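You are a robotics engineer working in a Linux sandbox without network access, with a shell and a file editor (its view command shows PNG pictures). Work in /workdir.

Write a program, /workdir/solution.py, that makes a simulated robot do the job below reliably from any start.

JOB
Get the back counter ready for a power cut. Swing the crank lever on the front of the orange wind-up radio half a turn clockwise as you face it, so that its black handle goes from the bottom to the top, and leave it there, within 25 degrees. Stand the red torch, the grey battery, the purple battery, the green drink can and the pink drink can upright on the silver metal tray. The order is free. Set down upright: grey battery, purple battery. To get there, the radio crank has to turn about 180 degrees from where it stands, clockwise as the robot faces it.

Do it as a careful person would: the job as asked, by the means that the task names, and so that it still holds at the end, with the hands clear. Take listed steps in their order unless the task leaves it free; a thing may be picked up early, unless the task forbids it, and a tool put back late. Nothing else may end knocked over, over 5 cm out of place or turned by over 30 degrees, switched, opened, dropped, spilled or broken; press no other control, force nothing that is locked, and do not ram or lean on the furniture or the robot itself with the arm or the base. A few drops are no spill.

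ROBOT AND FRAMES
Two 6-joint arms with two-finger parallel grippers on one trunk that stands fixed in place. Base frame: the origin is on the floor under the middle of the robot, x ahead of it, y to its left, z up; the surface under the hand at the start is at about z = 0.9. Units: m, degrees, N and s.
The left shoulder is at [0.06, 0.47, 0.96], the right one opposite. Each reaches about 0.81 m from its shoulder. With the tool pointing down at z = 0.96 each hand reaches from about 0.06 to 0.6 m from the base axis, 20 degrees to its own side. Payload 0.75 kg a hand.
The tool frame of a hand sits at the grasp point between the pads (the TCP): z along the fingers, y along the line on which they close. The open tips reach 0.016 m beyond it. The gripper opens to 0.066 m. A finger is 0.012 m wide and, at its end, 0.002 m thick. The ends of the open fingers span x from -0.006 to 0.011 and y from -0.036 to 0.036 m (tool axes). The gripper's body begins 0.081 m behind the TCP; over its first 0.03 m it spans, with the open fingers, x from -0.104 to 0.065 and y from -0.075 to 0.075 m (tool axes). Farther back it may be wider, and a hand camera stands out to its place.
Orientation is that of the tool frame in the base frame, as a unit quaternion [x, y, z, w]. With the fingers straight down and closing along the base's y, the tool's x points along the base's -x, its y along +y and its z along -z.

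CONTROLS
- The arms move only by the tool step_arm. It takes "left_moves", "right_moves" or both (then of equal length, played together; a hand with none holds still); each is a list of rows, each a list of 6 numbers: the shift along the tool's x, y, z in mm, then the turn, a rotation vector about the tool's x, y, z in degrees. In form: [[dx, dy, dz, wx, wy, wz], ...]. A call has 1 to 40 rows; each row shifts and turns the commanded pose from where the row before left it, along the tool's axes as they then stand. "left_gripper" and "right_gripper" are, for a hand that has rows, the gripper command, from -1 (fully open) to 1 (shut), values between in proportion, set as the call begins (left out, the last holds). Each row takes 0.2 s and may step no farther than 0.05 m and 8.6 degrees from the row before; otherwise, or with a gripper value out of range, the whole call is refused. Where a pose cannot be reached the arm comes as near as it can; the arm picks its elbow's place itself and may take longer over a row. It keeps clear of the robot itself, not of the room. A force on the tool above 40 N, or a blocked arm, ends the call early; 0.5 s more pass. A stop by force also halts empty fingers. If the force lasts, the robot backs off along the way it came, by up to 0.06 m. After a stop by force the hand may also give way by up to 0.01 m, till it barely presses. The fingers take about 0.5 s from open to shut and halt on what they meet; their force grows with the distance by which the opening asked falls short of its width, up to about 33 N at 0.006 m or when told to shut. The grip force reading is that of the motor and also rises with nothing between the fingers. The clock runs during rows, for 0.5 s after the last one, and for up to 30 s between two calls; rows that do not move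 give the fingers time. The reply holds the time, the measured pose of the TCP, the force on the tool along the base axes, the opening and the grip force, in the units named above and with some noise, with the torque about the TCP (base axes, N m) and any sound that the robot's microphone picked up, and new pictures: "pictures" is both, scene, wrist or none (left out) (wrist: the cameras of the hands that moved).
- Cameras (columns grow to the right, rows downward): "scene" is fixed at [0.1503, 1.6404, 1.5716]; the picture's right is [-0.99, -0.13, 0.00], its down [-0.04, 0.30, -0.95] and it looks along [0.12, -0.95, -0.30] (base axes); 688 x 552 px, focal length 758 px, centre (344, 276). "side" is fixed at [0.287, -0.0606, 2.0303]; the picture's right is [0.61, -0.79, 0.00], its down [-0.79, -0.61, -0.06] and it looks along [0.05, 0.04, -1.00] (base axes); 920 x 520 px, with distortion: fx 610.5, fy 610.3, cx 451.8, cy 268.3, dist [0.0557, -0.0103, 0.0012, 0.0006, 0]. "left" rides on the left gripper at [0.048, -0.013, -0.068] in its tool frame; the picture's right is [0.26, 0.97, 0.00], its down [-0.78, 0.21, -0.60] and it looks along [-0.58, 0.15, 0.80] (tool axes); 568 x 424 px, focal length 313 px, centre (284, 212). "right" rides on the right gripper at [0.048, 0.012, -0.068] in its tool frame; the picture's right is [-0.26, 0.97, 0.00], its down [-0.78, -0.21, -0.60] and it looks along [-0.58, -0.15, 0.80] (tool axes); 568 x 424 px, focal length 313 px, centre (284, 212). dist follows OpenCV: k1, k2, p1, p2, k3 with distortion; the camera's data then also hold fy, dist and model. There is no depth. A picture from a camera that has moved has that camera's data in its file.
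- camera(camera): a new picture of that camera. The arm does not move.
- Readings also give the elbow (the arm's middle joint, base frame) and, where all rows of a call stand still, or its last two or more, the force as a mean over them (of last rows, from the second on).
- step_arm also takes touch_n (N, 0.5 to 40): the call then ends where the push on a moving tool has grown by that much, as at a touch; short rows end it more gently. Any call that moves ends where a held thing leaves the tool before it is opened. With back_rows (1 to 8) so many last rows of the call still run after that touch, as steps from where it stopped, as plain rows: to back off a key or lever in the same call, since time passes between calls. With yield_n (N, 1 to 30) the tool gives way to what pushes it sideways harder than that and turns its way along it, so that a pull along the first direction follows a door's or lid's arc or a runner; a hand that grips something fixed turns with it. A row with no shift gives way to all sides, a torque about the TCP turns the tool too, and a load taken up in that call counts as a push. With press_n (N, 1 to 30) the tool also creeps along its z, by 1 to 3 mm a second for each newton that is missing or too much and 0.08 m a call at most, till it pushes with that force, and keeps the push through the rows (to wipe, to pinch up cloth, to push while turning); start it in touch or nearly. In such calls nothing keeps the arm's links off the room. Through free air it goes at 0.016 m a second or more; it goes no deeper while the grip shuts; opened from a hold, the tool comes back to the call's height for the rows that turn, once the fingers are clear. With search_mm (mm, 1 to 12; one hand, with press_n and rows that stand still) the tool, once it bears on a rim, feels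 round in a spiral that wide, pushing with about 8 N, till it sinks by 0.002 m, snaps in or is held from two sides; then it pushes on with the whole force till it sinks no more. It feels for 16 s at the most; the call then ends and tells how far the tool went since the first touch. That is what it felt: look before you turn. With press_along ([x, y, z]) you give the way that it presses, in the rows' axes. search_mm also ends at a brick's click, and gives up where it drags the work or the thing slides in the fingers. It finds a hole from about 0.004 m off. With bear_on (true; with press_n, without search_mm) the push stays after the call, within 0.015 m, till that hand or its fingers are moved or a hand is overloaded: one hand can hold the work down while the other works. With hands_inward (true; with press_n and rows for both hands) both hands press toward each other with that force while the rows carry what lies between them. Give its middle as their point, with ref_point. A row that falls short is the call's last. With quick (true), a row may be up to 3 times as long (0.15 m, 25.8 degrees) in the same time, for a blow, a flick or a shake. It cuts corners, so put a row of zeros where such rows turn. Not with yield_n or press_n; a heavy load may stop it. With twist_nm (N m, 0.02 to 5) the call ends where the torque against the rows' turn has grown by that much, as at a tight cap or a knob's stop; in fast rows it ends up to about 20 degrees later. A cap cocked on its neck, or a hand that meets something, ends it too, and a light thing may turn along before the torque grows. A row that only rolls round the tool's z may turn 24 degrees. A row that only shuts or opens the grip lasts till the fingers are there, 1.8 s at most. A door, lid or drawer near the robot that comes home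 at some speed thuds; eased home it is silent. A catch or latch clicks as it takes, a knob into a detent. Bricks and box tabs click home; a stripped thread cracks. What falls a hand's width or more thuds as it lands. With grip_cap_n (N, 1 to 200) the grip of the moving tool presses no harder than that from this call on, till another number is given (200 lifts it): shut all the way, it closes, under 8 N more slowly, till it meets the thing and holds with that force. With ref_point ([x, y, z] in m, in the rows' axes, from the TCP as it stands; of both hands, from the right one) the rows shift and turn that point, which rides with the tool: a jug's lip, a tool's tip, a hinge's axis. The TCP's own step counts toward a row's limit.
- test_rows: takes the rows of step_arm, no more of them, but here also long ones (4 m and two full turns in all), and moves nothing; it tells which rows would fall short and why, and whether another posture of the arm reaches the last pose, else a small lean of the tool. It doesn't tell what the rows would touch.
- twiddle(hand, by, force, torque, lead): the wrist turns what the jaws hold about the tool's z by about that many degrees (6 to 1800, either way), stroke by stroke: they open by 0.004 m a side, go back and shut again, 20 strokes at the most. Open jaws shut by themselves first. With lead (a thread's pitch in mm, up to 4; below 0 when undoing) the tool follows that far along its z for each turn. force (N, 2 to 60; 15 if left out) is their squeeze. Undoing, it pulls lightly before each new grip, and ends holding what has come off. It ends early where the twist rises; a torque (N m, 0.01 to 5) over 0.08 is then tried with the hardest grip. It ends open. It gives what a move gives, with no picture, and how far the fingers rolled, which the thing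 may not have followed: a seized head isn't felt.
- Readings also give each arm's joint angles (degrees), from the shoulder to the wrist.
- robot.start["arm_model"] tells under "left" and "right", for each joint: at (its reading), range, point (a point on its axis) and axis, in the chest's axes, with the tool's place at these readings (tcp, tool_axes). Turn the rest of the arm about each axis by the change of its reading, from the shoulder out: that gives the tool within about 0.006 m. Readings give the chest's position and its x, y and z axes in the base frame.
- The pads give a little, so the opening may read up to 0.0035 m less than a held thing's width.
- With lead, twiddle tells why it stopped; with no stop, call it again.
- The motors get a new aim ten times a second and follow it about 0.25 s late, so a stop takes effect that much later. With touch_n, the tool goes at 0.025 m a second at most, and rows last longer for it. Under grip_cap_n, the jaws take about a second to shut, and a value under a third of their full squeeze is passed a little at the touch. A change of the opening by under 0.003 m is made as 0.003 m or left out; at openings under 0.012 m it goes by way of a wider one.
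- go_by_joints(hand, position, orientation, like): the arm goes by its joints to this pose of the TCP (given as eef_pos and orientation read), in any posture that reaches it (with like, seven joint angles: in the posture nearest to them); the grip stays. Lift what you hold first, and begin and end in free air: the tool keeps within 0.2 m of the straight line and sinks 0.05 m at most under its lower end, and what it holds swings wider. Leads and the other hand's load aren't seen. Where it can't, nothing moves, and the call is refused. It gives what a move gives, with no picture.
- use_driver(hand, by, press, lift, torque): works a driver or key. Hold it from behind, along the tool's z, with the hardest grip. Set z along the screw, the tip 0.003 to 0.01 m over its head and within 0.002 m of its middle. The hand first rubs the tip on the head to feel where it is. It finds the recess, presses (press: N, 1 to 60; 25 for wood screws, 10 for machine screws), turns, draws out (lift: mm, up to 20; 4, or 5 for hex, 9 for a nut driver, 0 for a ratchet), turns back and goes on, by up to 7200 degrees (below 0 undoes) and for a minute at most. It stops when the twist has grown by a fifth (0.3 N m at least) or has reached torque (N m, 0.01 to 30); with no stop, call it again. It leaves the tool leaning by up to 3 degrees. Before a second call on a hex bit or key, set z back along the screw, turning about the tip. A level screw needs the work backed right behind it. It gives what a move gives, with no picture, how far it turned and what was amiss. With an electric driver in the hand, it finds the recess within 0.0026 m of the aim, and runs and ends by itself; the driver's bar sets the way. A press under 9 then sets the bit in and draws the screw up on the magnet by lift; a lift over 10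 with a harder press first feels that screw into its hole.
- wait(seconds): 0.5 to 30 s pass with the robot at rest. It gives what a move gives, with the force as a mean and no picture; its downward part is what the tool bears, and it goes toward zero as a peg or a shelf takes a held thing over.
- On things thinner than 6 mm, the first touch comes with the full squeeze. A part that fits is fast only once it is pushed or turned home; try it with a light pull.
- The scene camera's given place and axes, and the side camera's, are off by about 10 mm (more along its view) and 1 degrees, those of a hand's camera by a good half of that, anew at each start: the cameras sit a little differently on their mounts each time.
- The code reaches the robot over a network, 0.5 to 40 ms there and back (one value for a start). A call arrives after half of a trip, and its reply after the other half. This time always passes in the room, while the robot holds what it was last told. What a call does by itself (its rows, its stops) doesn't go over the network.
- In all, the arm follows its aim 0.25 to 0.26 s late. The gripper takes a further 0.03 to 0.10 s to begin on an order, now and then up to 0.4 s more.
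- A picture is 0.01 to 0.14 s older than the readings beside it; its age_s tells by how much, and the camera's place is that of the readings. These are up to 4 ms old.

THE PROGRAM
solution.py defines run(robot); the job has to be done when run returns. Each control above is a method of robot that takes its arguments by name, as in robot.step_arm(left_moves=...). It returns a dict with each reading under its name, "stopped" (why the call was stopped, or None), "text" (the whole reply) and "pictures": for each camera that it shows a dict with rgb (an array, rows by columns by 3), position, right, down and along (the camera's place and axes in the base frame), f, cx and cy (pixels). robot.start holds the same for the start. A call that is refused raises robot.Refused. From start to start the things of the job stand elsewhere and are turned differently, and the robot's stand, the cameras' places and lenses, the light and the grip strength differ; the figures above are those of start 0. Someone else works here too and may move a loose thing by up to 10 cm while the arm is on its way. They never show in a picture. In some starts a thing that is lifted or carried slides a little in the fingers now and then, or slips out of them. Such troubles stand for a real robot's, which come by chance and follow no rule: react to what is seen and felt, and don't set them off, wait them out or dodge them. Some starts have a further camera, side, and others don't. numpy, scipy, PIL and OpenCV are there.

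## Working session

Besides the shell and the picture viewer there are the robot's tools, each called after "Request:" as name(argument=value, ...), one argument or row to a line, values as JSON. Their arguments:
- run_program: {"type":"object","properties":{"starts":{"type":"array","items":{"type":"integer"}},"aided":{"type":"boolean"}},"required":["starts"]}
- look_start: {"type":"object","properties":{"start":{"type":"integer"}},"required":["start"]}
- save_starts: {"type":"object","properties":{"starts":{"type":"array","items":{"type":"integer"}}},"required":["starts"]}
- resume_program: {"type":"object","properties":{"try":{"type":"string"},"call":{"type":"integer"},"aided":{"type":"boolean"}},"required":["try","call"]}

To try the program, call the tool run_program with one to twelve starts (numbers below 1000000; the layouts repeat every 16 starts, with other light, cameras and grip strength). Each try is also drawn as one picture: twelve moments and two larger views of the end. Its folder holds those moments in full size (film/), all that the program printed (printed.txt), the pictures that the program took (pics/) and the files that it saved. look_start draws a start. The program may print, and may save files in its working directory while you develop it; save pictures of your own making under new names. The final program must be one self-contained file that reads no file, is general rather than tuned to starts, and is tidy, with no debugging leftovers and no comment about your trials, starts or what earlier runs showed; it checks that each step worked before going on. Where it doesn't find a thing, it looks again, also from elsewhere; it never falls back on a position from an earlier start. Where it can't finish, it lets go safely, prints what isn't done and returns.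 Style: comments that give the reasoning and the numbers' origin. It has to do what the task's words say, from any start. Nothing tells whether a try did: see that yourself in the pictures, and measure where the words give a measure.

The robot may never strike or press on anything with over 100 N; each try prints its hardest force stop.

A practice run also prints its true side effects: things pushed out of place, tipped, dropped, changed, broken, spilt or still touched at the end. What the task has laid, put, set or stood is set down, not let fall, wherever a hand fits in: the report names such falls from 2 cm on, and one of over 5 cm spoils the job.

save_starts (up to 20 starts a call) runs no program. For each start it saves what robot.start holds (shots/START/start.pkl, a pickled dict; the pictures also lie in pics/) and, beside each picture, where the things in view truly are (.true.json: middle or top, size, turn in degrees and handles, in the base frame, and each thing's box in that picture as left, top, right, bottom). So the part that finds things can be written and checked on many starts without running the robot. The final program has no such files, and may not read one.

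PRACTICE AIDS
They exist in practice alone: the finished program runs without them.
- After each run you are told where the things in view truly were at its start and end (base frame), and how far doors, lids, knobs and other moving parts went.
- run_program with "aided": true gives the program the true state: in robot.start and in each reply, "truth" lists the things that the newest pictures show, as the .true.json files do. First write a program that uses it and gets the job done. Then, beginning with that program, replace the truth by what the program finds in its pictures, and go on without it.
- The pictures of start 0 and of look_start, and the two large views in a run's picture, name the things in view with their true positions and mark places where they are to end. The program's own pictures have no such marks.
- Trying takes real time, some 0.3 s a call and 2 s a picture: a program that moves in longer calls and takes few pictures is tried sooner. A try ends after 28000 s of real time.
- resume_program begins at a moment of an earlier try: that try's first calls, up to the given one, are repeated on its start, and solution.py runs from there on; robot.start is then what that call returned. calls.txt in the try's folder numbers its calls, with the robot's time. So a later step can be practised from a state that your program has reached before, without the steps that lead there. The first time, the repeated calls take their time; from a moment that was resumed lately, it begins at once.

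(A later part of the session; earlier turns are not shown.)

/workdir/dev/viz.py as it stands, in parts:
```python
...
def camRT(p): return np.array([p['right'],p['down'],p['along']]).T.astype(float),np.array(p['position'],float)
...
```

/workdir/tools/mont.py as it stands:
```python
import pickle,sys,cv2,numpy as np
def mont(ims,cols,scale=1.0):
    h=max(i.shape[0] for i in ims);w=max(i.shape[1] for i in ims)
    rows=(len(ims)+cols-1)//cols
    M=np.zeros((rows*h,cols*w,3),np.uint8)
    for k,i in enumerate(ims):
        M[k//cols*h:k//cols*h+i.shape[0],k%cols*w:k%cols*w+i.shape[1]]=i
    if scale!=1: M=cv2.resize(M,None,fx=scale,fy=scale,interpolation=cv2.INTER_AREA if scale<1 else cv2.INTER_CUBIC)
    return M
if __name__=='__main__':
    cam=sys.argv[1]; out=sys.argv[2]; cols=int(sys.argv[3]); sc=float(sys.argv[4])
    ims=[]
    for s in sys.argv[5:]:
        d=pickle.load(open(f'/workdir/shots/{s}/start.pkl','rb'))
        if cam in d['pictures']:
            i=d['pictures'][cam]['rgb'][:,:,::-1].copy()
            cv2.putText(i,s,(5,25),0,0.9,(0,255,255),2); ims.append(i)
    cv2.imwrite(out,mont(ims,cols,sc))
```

View /workdir/view/a.png

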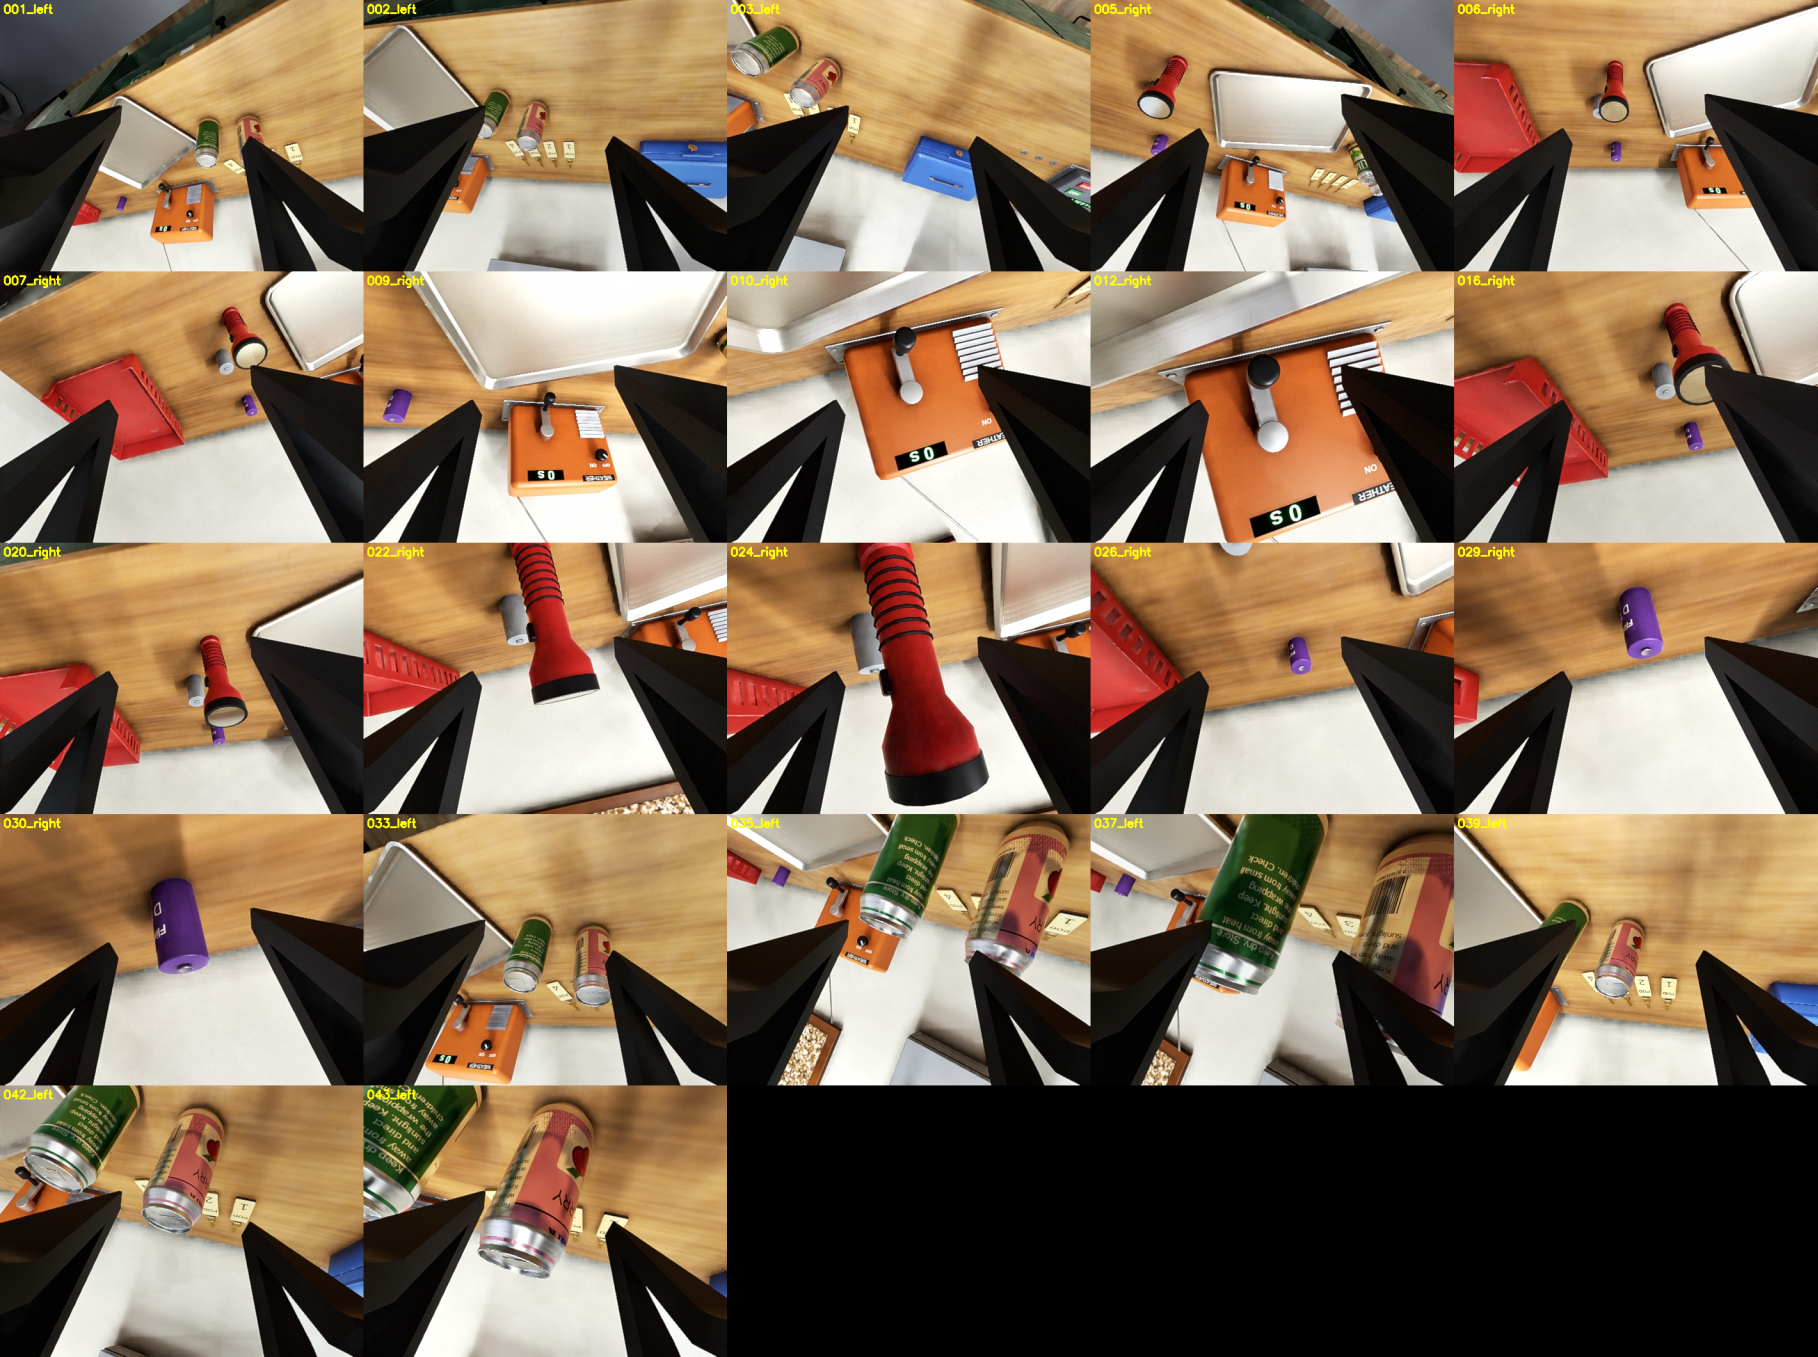

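```bash
cd /workdir/dev; cat > data.py <<'E'
import glob,pickle,numpy as np
from scipy.spatial.transform import Rotation as Rot
def runs(pat='00[56]'):
    for f in sorted(glob.glob(f'/workdir/runs/{pat}_*/log.pkl'),key=lambda f:int(f.split('start')[1].split('/')[0])):
        yield int(f.split('start')[1].split('/')[0]),pickle.load(open(f,'rb'))
def pose(d,h): return np.array(d[h+'_eef_pos']),Rot.from_quat(d[h+'_orientation']).as_matrix()
E
cat > v5.py <<'E'
from viz import *
from data import *
np.set_printoptions(suppress=True,precision=4,linewidth=200)
S={'left':[],'right':[]}
for s,log in runs():
    for h in S:
        P=[d for d in log if h in d['pictures']]
        d=P[1]; p=d['pictures'][h]; R,t=camRT(p); tp,tR=pose(d,h)
        if s<4 or s>14: print(s,h,tR.T@(t-tp),(tR.T@R).T.ravel(),p['f'],p['cx'],p['cy'],p['rgb'].shape,d[h+'_width'])
        mx=np.percentile([x['pictures'][h]['rgb'].max(2) for x in P],85,axis=0)
        S[h].append(mx)
ims=[]
for h in S:
    im=np.zeros((424*2,568*2,3),np.uint8)+cv2.resize(np.uint8(np.mean(S[h],0)),None,fx=2,fy=2)[...,None]
    for k,m in enumerate(S[h]):
        c,_=cv2.findContours(np.uint8(cv2.resize(m,None,fx=2,fy=2)<85),0,1)
        cv2.drawContours(im,c,-1,[int(x) for x in np.random.randint(0,255,3)],1)
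    ims.append(im[150:750,150:1050])
cv2.imwrite('/workdir/view/a.png',mont(ims,2))
pickle.dump(S,open('fing.pkl','wb'))
E
python3 v5.py
```

```text
1 left [ 0.0477 -0.012  -0.0688] [ 0.2576  0.9663 -0.0005 -0.7754  0.2064 -0.5967 -0.5765  0.1542  0.8024] 312.7 284.0 212.0 (424, 568, 3) 0.066
1 right [ 0.0467  0.0125 -0.0692] [-0.2569  0.9664  0.0002 -0.7761 -0.2062 -0.5959 -0.5759 -0.1532  0.803 ] 312.7 284.0 212.0 (424, 568, 3) 0.066
2 left [ 0.0474 -0.0118 -0.0685] [ 0.2568  0.9664 -0.0001 -0.7756  0.206  -0.5968 -0.5768  0.1533  0.8024] 312.7 284.0 212.0 (424, 568, 3) 0.066
2 right [ 0.0467  0.012  -0.069 ] [-0.2553  0.9668 -0.0003 -0.7755 -0.2049 -0.5973 -0.5775 -0.1524  0.8021] 312.7 284.0 212.0 (424, 568, 3) 0.066
3 left [ 0.0474 -0.0119 -0.0684] [ 0.2566  0.9666  0.     -0.7763  0.2062 -0.5958 -0.5759  0.1528  0.8031] 312.7 284.0 212.0 (424, 568, 3) 0.0659
3 right [ 0.0466  0.0124 -0.0693] [-0.2558  0.9667 -0.0016 -0.7752 -0.2061 -0.5972 -0.5776 -0.1515  0.8021] 312.7 284.0 212.0 (424, 568, 3) 0.0659
15 left [ 0.0476 -0.0116 -0.0685] [ 0.2553  0.9668  0.0019 -0.7754  0.206  -0.5969 -0.5775  0.151   0.8023] 312.7 284.0 212.0 (424, 568, 3) 0.066
15 right [ 0.0466  0.0124 -0.069 ] [-0.2567  0.9665  0.0008 -0.7766 -0.2058 -0.5953 -0.5752 -0.1534  0.8034] 312.7 284.0 212.0 (424, 568, 3) 0.066
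16 left [ 0.0474 -0.0114 -0.0683] [ 0.2572  0.9663  0.0018 -0.7743  0.2072 -0.5981 -0.5784  0.1524  0.8014] 312.7 284.0 212.0 (424, 568, 3) 0.0661
16 right [ 0.0467  0.0126 -0.069 ] [-0.2557  0.9667  0.0012 -0.7765 -0.2046 -0.5961 -0.576  -0.1532  0.803 ] 312.7 284.0 212.0 (424, 568, 3) 0.0661
20 left [ 0.0473 -0.0116 -0.0684] [ 0.255   0.967   0.0016 -0.7754  0.2055 -0.597  -0.5776  0.1511  0.8022] 312.7 284.0 212.0 (424, 568, 3) 0.066
20 right [ 0.0468  0.0125 -0.069 ] [-0.2576  0.9662 -0.     -0.7758 -0.207  -0.5961 -0.5758 -0.1536  0.803 ] 312.7 284.0 212.0 (424, 568, 3) 0.066
```

View /workdir/view/a.png

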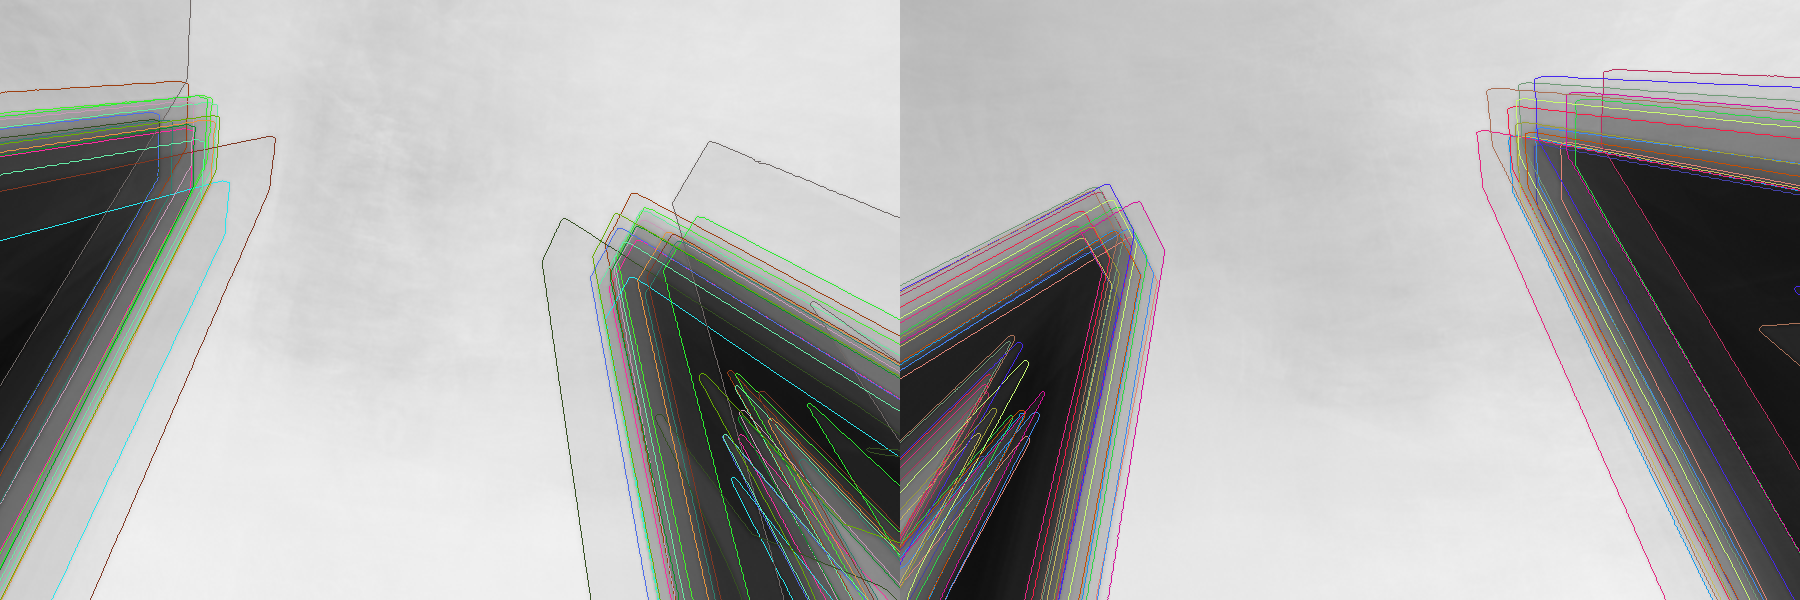

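```bash
cd /workdir/dev; cat > f1.py <<'E'
# finger corners per start, and their mean place in the tool frame
from viz import *
from data import *
np.set_printoptions(suppress=True,precision=4,linewidth=200)
S=pickle.load(open('fing.pkl','rb'))
from scipy.optimize import least_squares
cams={}
for s,log in runs():
    for h in S:
        for d in log:
            if h in d['pictures']:
                R,t=camRT(d['pictures'][h]); tp,tR=pose(d,h); cams.setdefault(h,[]).append(np.r_[tR.T@(t-tp),(tR.T@R).ravel()])
for h in S:
    m=np.mean(cams[h],0); t=m[:3]; R=Rot.from_matrix(m[3:].reshape(3,3)).as_matrix(); print(h,t,R.T)
    out={0:[],1:[]}
    for m in S[h]:
        big=cv2.resize(m,None,fx=4,fy=4,interpolation=cv2.INTER_LINEAR)
        cs,_=cv2.findContours(np.uint8(big<95),0,1); cs=sorted(cs,key=cv2.contourArea)[-2:]; cs.sort(key=lambda c:c[:,0,0].mean())
        for k,c in enumerate(cs):
            a=(cv2.approxPolyDP(c,6,True)[:,0]+.5)/4
            a=a[(a[:,1]<260)&(a[:,0]>60)&(a[:,0]<510)]; a=a[np.argsort(a[:,1])]
            if len(a)!=2: continue
            c=(c[:,0]+.5)/4; sg=1 if k==0 else -1
            up=c[(np.abs(c[:,0]-(a[0,0]-sg*110))<.3)]; up=up[up[:,1].argmin()]
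            lo=c[(np.abs(c[:,1]-(a[1,1]+170))<.3)]; lo=lo[(lo[:,0]*sg).argmax()]
            out[k].append(np.r_[[up],a,[lo]])
    for k in out:
        u=np.mean(out[k],0); ray=np.c_[(u-[284,212])/312.7,np.ones(4)]@R.T
        y=(-1 if k==0 else 1)*.033
        print(len(out[k]),u.round(1).tolist()); print(t+ray*((y-t[1])/ray[:,1])[:,None])
E
python3 f1.py
```

```text
left [ 0.0475 -0.0117 -0.0686] [[ 0.2559  0.9667  0.0004]
 [-0.7758  0.2056 -0.5965]
 [-0.5767  0.1524  0.8026]]
4 [[70.7, 129.8], [180.6, 121.5], [178.4, 153.9], [88.0, 323.7]]
[[ 0.0267 -0.033  -0.0322]
 [ 0.0065 -0.033   0.0229]
 [-0.0045 -0.033   0.023 ]
 [-0.0093 -0.033  -0.0356]]
8 [[502.9, 245.1], [392.9, 183.3], [379.9, 207.3], [414.8, 377.1]]
[[ 0.0223  0.033  -0.0297]
 [ 0.0079  0.033   0.013 ]
 [-0.0013  0.033   0.0128]
 [-0.0116  0.033  -0.0358]]
right [ 0.0467  0.0125 -0.069 ] [[-0.2562  0.9666  0.0004]
 [-0.7758 -0.2054 -0.5966]
 [-0.5766 -0.1531  0.8026]]
4 [[66.4, 249.8], [176.1, 187.0], [188.5, 211.3], [153.2, 381.4]]
[[ 0.0204 -0.033  -0.03  ]
 [ 0.0055 -0.033   0.0132]
 [-0.0037 -0.033   0.0126]
 [-0.0138 -0.033  -0.0364]]
4 [[497.6, 146.8], [387.4, 133.5], [388.4, 162.4], [476.3, 332.1]]
[[ 0.0247  0.033  -0.0344]
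 [ 0.0028  0.033   0.0206]
 [-0.008   0.033   0.0221]
 [-0.0117  0.033  -0.0365]]
```

```bash
cd /workdir && ls -la . dev tools runs view | head -120 && cat dev/base.py
```

```text
.:
total 48
drwxr-xr-x  9 agent agent 4096 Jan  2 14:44 .
drwxr-xr-x 22 root  root  4096 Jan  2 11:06 ..
drwxr-xr-x  2 agent agent 4096 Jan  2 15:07 dev
drwxr-xr-x  2 agent agent 4096 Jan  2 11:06 pics
drwxr-xr-x 20 agent agent 4096 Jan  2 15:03 runs
drwxr-xr-x 38 agent agent 4096 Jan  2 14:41 shots
-rw-r--r--  1 agent agent 8363 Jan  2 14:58 solution.py
drwxr-xr-x  3 agent agent 4096 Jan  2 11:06 start0
drwxr-xr-x  2 agent agent 4096 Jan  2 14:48 tools
drwxr-xr-x  2 agent agent 4096 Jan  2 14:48 view

dev:
total 60280
drwxr-xr-x 2 agent agent     4096 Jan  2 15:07 .
drwxr-xr-x 9 agent agent     4096 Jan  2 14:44 ..
-rw-r--r-- 1 agent agent     5902 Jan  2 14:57 base.py
-rw-r--r-- 1 agent agent      399 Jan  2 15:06 data.py
-rw-r--r-- 1 agent agent     1217 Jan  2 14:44 e1.py
-rw-r--r-- 1 agent agent     1005 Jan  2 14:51 e2.py
-rw-r--r-- 1 agent agent     2444 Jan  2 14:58 e3.py
-rw-r--r-- 1 agent agent     1503 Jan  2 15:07 f1.py
-rw-r--r-- 1 agent agent 61654609 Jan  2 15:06 fing.pkl
-rw-r--r-- 1 agent agent      854 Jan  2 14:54 k1.py
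-rw-r--r-- 1 agent agent      661 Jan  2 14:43 t_ik.py
-rw-r--r-- 1 agent agent      399 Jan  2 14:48 v1.py
-rw-r--r-- 1 agent agent      996 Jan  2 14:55 v2.py
-rw-r--r-- 1 agent agent     1396 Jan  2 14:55 v3.py
-rw-r--r-- 1 agent agent      916 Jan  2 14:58 v4.py
-rw-r--r-- 1 agent agent      931 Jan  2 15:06 v5.py
-rw-r--r-- 1 agent agent     1634 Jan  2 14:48 viz.py

runs:
total 80
drwxr-xr-x 20 agent agent 4096 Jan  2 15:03 .
drwxr-xr-x  9 agent agent 4096 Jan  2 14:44 ..
drwxr-xr-x  4 agent agent 4096 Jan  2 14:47 003_start0
drwxr-xr-x  4 agent agent 4096 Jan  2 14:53 004_start4
drwxr-xr-x  4 agent agent 4096 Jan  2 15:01 005_start1
drwxr-xr-x  4 agent agent 4096 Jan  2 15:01 005_start2
drwxr-xr-x  4 agent agent 4096 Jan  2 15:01 005_start3
drwxr-xr-x  4 agent agent 4096 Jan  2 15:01 005_start5
drwxr-xr-x  4 agent agent 4096 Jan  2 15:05 006_start10
drwxr-xr-x  4 agent agent 4096 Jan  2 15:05 006_start11
drwxr-xr-x  4 agent agent 4096 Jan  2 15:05 006_start12
drwxr-xr-x  4 agent agent 4096 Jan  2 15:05 006_start13
drwxr-xr-x  4 agent agent 4096 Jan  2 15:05 006_start14
drwxr-xr-x  4 agent agent 4096 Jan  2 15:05 006_start15
drwxr-xr-x  4 agent agent 4096 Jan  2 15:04 006_start16
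drwxr-xr-x  4 agent agent 4096 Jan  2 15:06 006_start20
drwxr-xr-x  4 agent agent 4096 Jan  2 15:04 006_start6
drwxr-xr-x  4 agent agent 4096 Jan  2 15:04 006_start7
drwxr-xr-x  4 agent agent 4096 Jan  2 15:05 006_start8
drwxr-xr-x  4 agent agent 4096 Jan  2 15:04 006_start9

tools:
total 20
drwxr-xr-x 2 agent agent 4096 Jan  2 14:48 .
drwxr-xr-x 9 agent agent 4096 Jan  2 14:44 ..
-rw-r--r-- 1 agent agent  852 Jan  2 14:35 mont.py
-rw-r--r-- 1 agent agent  442 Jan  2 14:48 show.py
-rw-r--r-- 1 agent agent  894 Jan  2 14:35 truth.py

view:
total 16264
drwxr-xr-x 2 agent agent    4096 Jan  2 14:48 .
drwxr-xr-x 9 agent agent    4096 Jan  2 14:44 ..
-rw-r--r-- 1 agent agent  827331 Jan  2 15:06 a.png
-rw-r--r-- 1 agent agent 2833446 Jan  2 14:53 b.png
-rw-r--r-- 1 agent agent 3006200 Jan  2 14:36 sc_a.png
-rw-r--r-- 1 agent agent 2864672 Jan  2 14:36 sc_b.png
-rw-r--r-- 1 agent agent 1813032 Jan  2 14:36 sc_c.png
-rw-r--r-- 1 agent agent 5293670 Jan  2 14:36 side.png
import numpy as np, cv2, pickle, time
from scipy.spatial.transform import Rotation as Rot

def rotv(v): return cv2.Rodrigues(np.asarray(v,float).reshape(3))[0]
def logr(R): return Rot.from_matrix(R).as_rotvec()
def Rz(d): return rotv([0,0,np.radians(d)])
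def Ry(d): return rotv([0,np.radians(d),0])
def Rx(d): return rotv([np.radians(d),0,0])
DOWN=np.diag([-1.,1,-1])
def tool(az,lean,roll=0):
    "fingers lean from straight down toward azimuth az"
    return Rz(az)@Ry(-lean)@DOWN@Rz(roll)
SH={'left':np.array([.06,.47,.96]),'right':np.array([.06,-.47,.96])}
def azim(h,p): return np.degrees(np.arctan2(p[1]-SH[h][1],p[0]-SH[h][0]))
def fk(model,q,chest=(0,0,.96)):
    R=np.array(model['tool_axes']).T; p=np.array(model['tcp'],float)
    for i in range(6,-1,-1):
        a=np.array(model['axis'][i])
        if not a.any(): continue
        Q=rotv(a/np.linalg.norm(a)*np.radians(q[i]-model['at'][i])); c=np.array(model['point'][i])
        p=c+Q@(p-c); R=Q@R
    return p+chest,R
def ik(h,p,R):
    s=1 if h=='right' else -1
    w=p-.2*R[:,2]-SH[h]
    az=np.arctan2(w[1],w[0]); r=np.hypot(w[0],w[1]); d=np.linalg.norm(w)
    a,b=.3059,.3
    if d>a+b: return None
    bend=np.arccos((d*d-a*a-b*b)/(2*a*b))
    up=np.arctan2(r,w[2])-np.arctan2(b*np.sin(bend),a+b*np.cos(bend))
    F=Rz(np.degrees(az))@Ry(np.degrees(up+bend))
    M=F.T@R
    q5=np.arctan2(M[1,2],M[0,2]); q6=np.arccos(np.clip(M[2,2],-1,1))
    if abs(q5)>np.pi/2: q5-=np.pi*np.sign(q5); q6=-q6
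    N=(rotv([0,0,q5])@rotv([0,q6,0])).T@M
    q7=np.arctan2(N[1,0],N[0,0])
    q=np.degrees([s*az,up,0,bend,s*q5,q6,s*q7]); q[1]-=11.2; q[3]+=11.2
    return q

class Exp:
    def __init__(s,robot):
        s.r=robot; s.last=robot.start; s.log=[]; s.n=0
        s.cmd={h:s.pose(h) for h in SH}
        s.keep('start',robot.start)
    def pose(s,h):
        return np.array(s.last[h+'_eef_pos']),Rot.from_quat(s.last[h+'_orientation']).as_matrix()
    def keep(s,tag,rep):
        if 'left_eef_pos' in rep: s.last=rep
        d={k:v for k,v in rep.items()}; d['tag']=tag; d['cmd']=dict(s.cmd)
        s.log.append(d); return rep
    def rows(s,a,b,step=.04,turn=7,n=None):
        (p0,R0),(p1,R1)=a,b
        w=logr(R0.T@R1)
        n=n or max(1,int(np.ceil(max(np.linalg.norm(p1-p0)/step,np.degrees(np.linalg.norm(w))/turn))))
        return [list(((R0@rotv(w*k/n)).T@(p1-p0)/n*1000))+list(np.degrees(w)/n) for k in range(n)]
    def go(s,h,p,R,tag='',pics='none',step=.04,hold=2,**kw):
        p=np.array(p,float)
        rows=s.rows(s.cmd[h],(p,R),step)+[[0]*6]*hold
        rows=[[float(x) for x in r] for r in rows]
        while rows:
            part,rows=rows[:40],rows[40:]
            rep=s.r.step_arm(**{h+'_moves':part},pictures=pics if not rows else 'none',**kw)
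        s.cmd[h]=(p,R); s.keep(tag,rep); s.show(h,tag)
        return rep
    def show(s,h,tag=''):
        p,R=s.pose(h); pc,Rc=s.cmd[h]; L=s.last
        print(f"{tag:10s} {h} t={L['time']:.1f} p={p.round(4)} e={((p-pc)*1000).round(1)} r={np.degrees(logr(R@Rc.T)).round(1)} F={L[h+'_ft_force']} w={L[h+'_width']} g={L[h+'_finger_force']} q={L[h+'_joint angles']} stop={L['stopped']}")
    def cam(s,c,tag=''):
        return s.keep(tag,s.r.camera(camera=c))
    def save(s): pickle.dump(s.log,open('log.pkl','wb'))

LO=np.array([-170,-100,-1,14,-170,-100,-170]); HI=np.array([170,66,1,170,170,123,170])
def ok(h,p,R):
    q=ik(h,p,R); return q is not None and (q>=LO).all() and (q<=HI).all()
def path(h,a,b,step=.035,turn=7):
    (p0,R0),(p1,R1)=a,b
    a0,a1=azim(h,p0),azim(h,p1)
    u0,u1=Rz(-a0)@(p0-SH[h]),Rz(-a1)@(p1-SH[h]); Q0,Q1=Rz(-a0)@R0,Rz(-a1)@R1
    w=logr(Q0.T@Q1)
    n=max(1,int(np.ceil(max(np.linalg.norm(p1-p0)*1.15/step,(np.degrees(np.linalg.norm(w))+abs(a1-a0))/turn))))
    return [(SH[h]+Rz(a0+(a1-a0)*t)@(u0+(u1-u0)*t),Rz(a0+(a1-a0)*t)@Q0@rotv(w*t)) for t in np.arange(1,n+1)/n]
class Exp2(Exp):
    def follow(s,h,P,tag='',pics='none',hold=2,**kw):
        bad=[i for i,x in enumerate(P) if not ok(h,*x)]
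        if bad: print('unreachable',tag,bad,len(P),P[bad[0]][0],ik(h,*P[bad[0]])); return None
        rows=[]; p0,R0=s.cmd[h]
        for p,R in P:
            rows.append([float(x) for x in np.r_[R0.T@(p-p0)*1000,np.degrees(logr(R0.T@R))]]); p0,R0=p,R
        rows+=[[0]*6]*hold
        s.cmd[h]=(p0,R0)
        while rows:
            part,rows=rows[:40],rows[40:]
            rep=s.r.step_arm(**{h+'_moves':part},pictures=pics if not rows else 'none',**kw)
            if rep['stopped']: break
        s.keep(tag,rep); s.show(h,tag)
        if rep['stopped']: s.cmd[h]=s.pose(h)
        return rep
    def go(s,h,p,R,tag='',pics='none',step=.035,**kw):
        return s.follow(h,path(h,s.cmd[h],(np.array(p,float),R),step),tag,pics,**kw)
    def truth(s,name): return [t for t in s.last['truth'] if t['name']==name]
def jac(model,q):
    p,R=fk(model,q); J=[]
    for i in (0,1,3,4,5,6):
        d=np.array(q,float); d[i]+=.01
        p1,R1=fk(model,d); J.append(np.r_[p1-p,logr(R1@R.T)]/np.radians(.01))
    return np.array(J).T

def hand_balls(h,width):
    s=1 if h=='right' else -1; w=width/2; B=[]
    for k in(-1,1):
        B+=[(.002,k*(w-.001),.009,.007),(.001,k*(w+.002),-.006,.008),(0,k*(w+.005),-.022,.011),(0,k*(w+.009),-.04,.015),(0,k*(w+.014),-.062,.021)]
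        B+=[(-.008,k*.055,-.1,.024),(.016,k*.055,-.1,.022),(0,k*.025,-.105,.03)]
    B+=[(.053,s*.013,-.076,.016),(.042,s*.013,-.1,.016),(-.082,0,-.103,.03),(-.065,0,-.12,.028),(-.035,0,-.13,.025),(0,0,-.135,.035),(0,0,-.165,.035),(0,0,-.2,.035)]
    return np.array(B)
def balls(h,p,R,width):
    B=hand_balls(h,width); C=p+B[:,:3]@R.T; r=B[:,3]
    q=ik(h,p,R)
    if q is not None:
        s=1 if h=='right' else -1
        el=SH[h]+Rz(s*q[0])@Ry(q[1]+11.2)@[0,0,.3059]; w=p-.2*R[:,2]
        A=[w+(el-w)*t for t in np.linspace(.12,1,8)]+[SH[h]+(el-SH[h])*t for t in np.linspace(.4,.85,4)]
        C=np.r_[C,A]; r=np.r_[r,np.full(12,.035)]
    return C,r
```

```bash
cd /workdir && cat dev/viz.py dev/data.py tools/truth.py tools/mont.py tools/show.py dev/e3.py; cat shots/0/pics/000_scene.true.json | head -150
```

```text
import numpy as np, cv2, pickle, sys
sys.path.insert(0,'/workdir/tools')
from mont import mont
def camRT(p): return np.array([p['right'],p['down'],p['along']]).T.astype(float),np.array(p['position'],float)
def proj(p,X,RT=None):
    R,t=RT or camRT(p); Y=(np.asarray(X,float)-t)@R
    x=Y[...,:2]/np.maximum(Y[...,2:],1e-3)
    if 'dist' in p:
        k1,k2,p1,p2,k3=p['dist']; r2=(x**2).sum(-1,keepdims=True); a,b=x[...,:1],x[...,1:]
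        x=x*(1+k1*r2+k2*r2**2+k3*r2**3)+np.concatenate([2*p1*a*b+p2*(r2+2*a*a),p1*(r2+2*b*b)+2*p2*a*b],-1)
    return x*[p['f'],p.get('fy',p['f'])]+[p['cx'],p['cy']],Y[...,2]
def poly(im,p,X,col,RT=None,closed=True,s=1):
    u,z=proj(p,X,RT)
    if (z<.01).any(): return
    cv2.polylines(im,[np.int32((u*s-.5)*16)],closed,col,1,cv2.LINE_AA,4)
def ring(c,r,z):
    a=np.linspace(0,2*np.pi,40); return np.c_[c[0]+r*np.cos(a),c[1]+r*np.sin(a),np.full(40,z)]
def draw_truth(im,p,things,RT=None,s=1):
    for t in things:
        c=t['centre']
        if t['name'] in('drink can','torch','torch battery'):
            r=t['size'][0]/2
            poly(im,p,ring(c,r if t['name']!='torch' else .017,t['foot_top_z'][0]),(255,0,0),RT,s=s); poly(im,p,ring(c,r,t['foot_top_z'][1]),(255,255,0),RT,s=s)
        if t['name']=='baking tray':
            a=np.radians(t['yaw']); u=np.array([np.cos(a),np.sin(a),0]);v=np.array([-u[1],u[0],0]); C=np.array([c[0],c[1],.918])
            poly(im,p,[C+i*.195*u+j*.135*v for i,j in((1,1),(1,-1),(-1,-1),(-1,1))],(0,255,0),RT,s=s)
        if 'pivot' in t and 'radio' in t['name']:
            poly(im,p,[t['pivot'],t['centre'],t['handles'][0]],(0,255,255),RT,False,s=s)
import glob,pickle,numpy as np
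from scipy.spatial.transform import Rotation as Rot
def runs(pat='00[56]'):
    for f in sorted(glob.glob(f'/workdir/runs/{pat}_*/log.pkl'),key=lambda f:int(f.split('start')[1].split('/')[0])):
        yield int(f.split('start')[1].split('/')[0]),pickle.load(open(f,'rb'))
def pose(d,h): return np.array(d[h+'_eef_pos']),Rot.from_quat(d[h+'_orientation']).as_matrix()
import json,glob,pickle,sys
import numpy as np
def things(s):
    out={}
    for f in sorted(glob.glob(f'/workdir/shots/{s}/pics/*.true.json')):
        for t in json.load(open(f))['things']:
            out[(t['name'],tuple(t['centre']))]=t
    return list(out.values())
if __name__=='__main__':
  for s in map(int,sys.argv[1:]):
    d=pickle.load(open(f'/workdir/shots/{s}/start.pkl','rb'))
    print('==',s,list(d['pictures']),d['left_eef_pos'],d['right_eef_pos'],d['chest position'], 'scene',d['pictures']['scene']['position'],d['pictures']['scene']['f'], 'side',d['pictures']['side']['position'] if 'side' in d['pictures'] else None, d['arm_model']['left']['point'][1])
    for t in sorted(things(s),key=lambda t:t['name']):
        if t['name']=='pod key': print('   key',t['centre']); continue
        print('  ',{k:v for k,v in t.items() if k not in('box','moves','shut_open','tilt')})
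import pickle,sys,cv2,numpy as np
def mont(ims,cols,scale=1.0):
    h=max(i.shape[0] for i in ims);w=max(i.shape[1] for i in ims)
    rows=(len(ims)+cols-1)//cols
    M=np.zeros((rows*h,cols*w,3),np.uint8)
    for k,i in enumerate(ims):
        M[k//cols*h:k//cols*h+i.shape[0],k%cols*w:k%cols*w+i.shape[1]]=i
    if scale!=1: M=cv2.resize(M,None,fx=scale,fy=scale,interpolation=cv2.INTER_AREA if scale<1 else cv2.INTER_CUBIC)
    return M
if __name__=='__main__':
    cam=sys.argv[1]; out=sys.argv[2]; cols=int(sys.argv[3]); sc=float(sys.argv[4])
    ims=[]
    for s in sys.argv[5:]:
        d=pickle.load(open(f'/workdir/shots/{s}/start.pkl','rb'))
        if cam in d['pictures']:
            i=d['pictures'][cam]['rgb'][:,:,::-1].copy()
            cv2.putText(i,s,(5,25),0,0.9,(0,255,255),2); ims.append(i)
    cv2.imwrite(out,mont(ims,cols,sc))
import sys,cv2,glob,os
sys.path.insert(0,'/workdir/tools')
from mont import mont
# show.py run out cols scale pattern...
run,out,cols,sc=sys.argv[1:5]
ims=[]
for pat in sys.argv[5:]:
    for f in sorted(glob.glob(f'/workdir/runs/{run}*/pics/{pat}.png')):
        i=cv2.imread(f); cv2.putText(i,os.path.basename(f)[:-4],(5,20),0,0.6,(0,255,255),2); ims.append(i)
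cv2.imwrite('/workdir/view/'+out,mont(ims,int(cols),float(sc)))
print(len(ims))
def clear(e,h,p,R,skip):
    C,r=balls(h,p,R,.066); m=1
    for t in e.T:
        if t['name'] in('drink can','torch','torch battery') and t is not skip:
            d=np.hypot(np.maximum(np.linalg.norm(C[:,:2]-t['centre'][:2],axis=1)-t['size'][0]/2,0),np.maximum(C[:,2]-t['foot_top_z'][1],0))-r
            m=min(m,d.min())
    return m
def run(robot):
    e=Exp2(robot); e.T=robot.start['truth']
    rng=np.random.default_rng(int(robot.start['left_eef_pos'][0]*1e4))
    try:
        def polar(h,az,r,z,lean):
            az*=1 if h=='right' else -1
            p=SH[h]+Rz(az)@[r,0,0]; p[2]=z; return p,tool(az,lean)
        for h in SH:
            for az in(50,25,0):
                e.go(h,*polar(h,az,.2,1.27,12),'survey',pics='wrist')
        # crank
        c=e.truth('radio crank')[0]; H=np.array(c['handles'][0]); h='left' if H[1]>-.02 else 'right'
        A=azim(h,H)*.6; R=tool(A,55)
        e.go(h,H+Rz(A)@[-.25,0,.19],tool(azim(h,H),20),'crank_far',pics='wrist')
        for d in([-.12,0,.06],[-.05,0,.03]):
            if clear(e,h,H+Rz(A)@d,R,None)>.015: e.go(h,H+Rz(A)@d,R,'crank',pics='wrist')
        e.go(h,H+Rz(A)@[-.2,0,.2],tool(azim(h,H),30),'up')
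        e.go(h,*polar(h,25,.2,1.27,12),'up')
        for k in range(5):
            e.T=e.last['truth']
            L=sorted([t for t in e.T if t['name'] in('drink can','torch','torch battery')],key=lambda t:t['centre'][1])
            if k>=len(L): break
            t=L[k]; G=np.array(t['centre']); h='left' if t['name']=='drink can' else 'right'
            G[2]={'drink can':.99,'torch':.965,'torch battery':.94}[t['name']]
            az=azim(h,G); lean=rng.uniform(30,55); r=np.linalg.norm((G-SH[h])[:2])
            while not ok(h,G,tool(az,lean)) and lean<60: lean+=3
            R=tool(az,lean)
            high=polar(h,abs(az)*np.sign(az)*(1 if h=='right' else -1),max(r-.16,.17),1.13,10)
            if e.go(h,*high,'high_'+t['name'],pics='wrist') is None: continue
            a=np.radians(max(lean,45)); u=Rz(az)@[-np.sin(a),0,np.cos(a)]
            P=[G+u*d for d in(.18,.11,.05)]
            if not ok(h,P[0],R): continue
            e.go(h,[*P[0][:2],max(P[0][2],1.11)],R,'over')
            for p in P[1:]:
                if min(clear(e,h,p+u*s,R,t) for s in(0,.03,.06))<.015: break
                e.go(h,p+rng.normal(size=3)*.003,R,'near_'+t['name'],pics='wrist')
            e.go(h,[*P[0][:2],max(P[0][2],1.12)],R,'over')
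    finally:
        e.save()
{"time_s": 0.0, "things": [{"name": "radio crank", "centre": [0.657, 0.09, 0.961], "handles": [[0.623, 0.09, 0.935]], "moves": "turns", "axis": [1.0, 0.0, 0.0], "pivot": [0.685, 0.09, 0.985], "now": 0.0, "shut_open": [0.0, 360.0], "box": [191, 307, 225, 341]}, {"name": "torch battery", "centre": [0.308, -0.386, 0.93], "size": [0.033, 0.033, 0.061], "yaw": -103.0, "tilt": 0, "foot_top_z": [0.9, 0.961], "box": [371, 269, 383, 292]}, {"name": "baking tray", "centre": [0.475, 0.037, 0.909], "size": [0.39, 0.27, 0.018], "yaw": 82.0, "tilt": 0, "foot_top_z": [0.9, 0.918], "box": [203, 305, 364, 380]}, {"name": "torch", "centre": [0.38, -0.243, 0.975], "size": [0.054, 0.054, 0.15], "yaw": 52.0, "tilt": 0, "foot_top_z": [0.9, 1.05], "box": [335, 248, 355, 308]}, {"name": "torch battery", "centre": [0.503, -0.314, 0.93], "size": [0.033, 0.033, 0.061], "yaw": 45.0, "tilt": 0, "foot_top_z": [0.9, 0.961], "box": [297, 273, 310, 297]}, {"name": "drink can", "centre": [0.364, 0.408, 0.967], "size": [0.058, 0.058, 0.134], "yaw": 133.0, "tilt": 0, "foot_top_z": [0.9, 1.034], "box": [294, 351, 327, 430]}, {"name": "drink can", "centre": [0.368, 0.303, 0.967], "size": [0.058, 0.058, 0.134], "yaw": -91.0, "tilt": 0, "foot_top_z": [0.9, 1.034], "box": [302, 330, 333, 401]}, {"name": "pod key", "centre": [0.565, 0.309, 0.904], "size": [0.034, 0.138, 0.008], "yaw": -72.0, "tilt": 0, "foot_top_z": [0.9, 0.908], "box": [184, 384, 255, 397]}, {"name": "wind-up radio power switch", "centre": [0.67, 0.2, 1.035], "handles": [[0.666, 0.2, 1.035]], "moves": "turns", "axis": [1.0, 0.0, 0.0], "pivot": [0.685, 0.2, 1.035], "now": 0.0, "shut_open": [0.0, 90.0], "box": [174, 303, 186, 316]}, {"name": "pod key", "centre": [0.565, 0.366, 0.904], "size": [0.034, 0.138, 0.008], "yaw":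 -78.0, "tilt": 0, "foot_top_z": [0.9, 0.908], "box": [174, 398, 247, 411]}]}
```

```bash
cd /workdir && ls runs/006_start7/pics | grep png; python tools/show.py 006_start7 a.png 4 0.7 '*'
```

```text
000_left.png
000_right.png
000_scene.png
000_side.png
001_left.png
002_left.png
003_left.png
005_right.png
006_right.png
007_right.png
009_left.png
010_left.png
012_left.png
016_right.png
018_right.png
020_right.png
022_right.png
025_right.png
026_right.png
029_right.png
032_right.png
033_right.png
035_left.png
038_left.png
039_left.png
042_left.png
045_left.png
046_left.png
28
```

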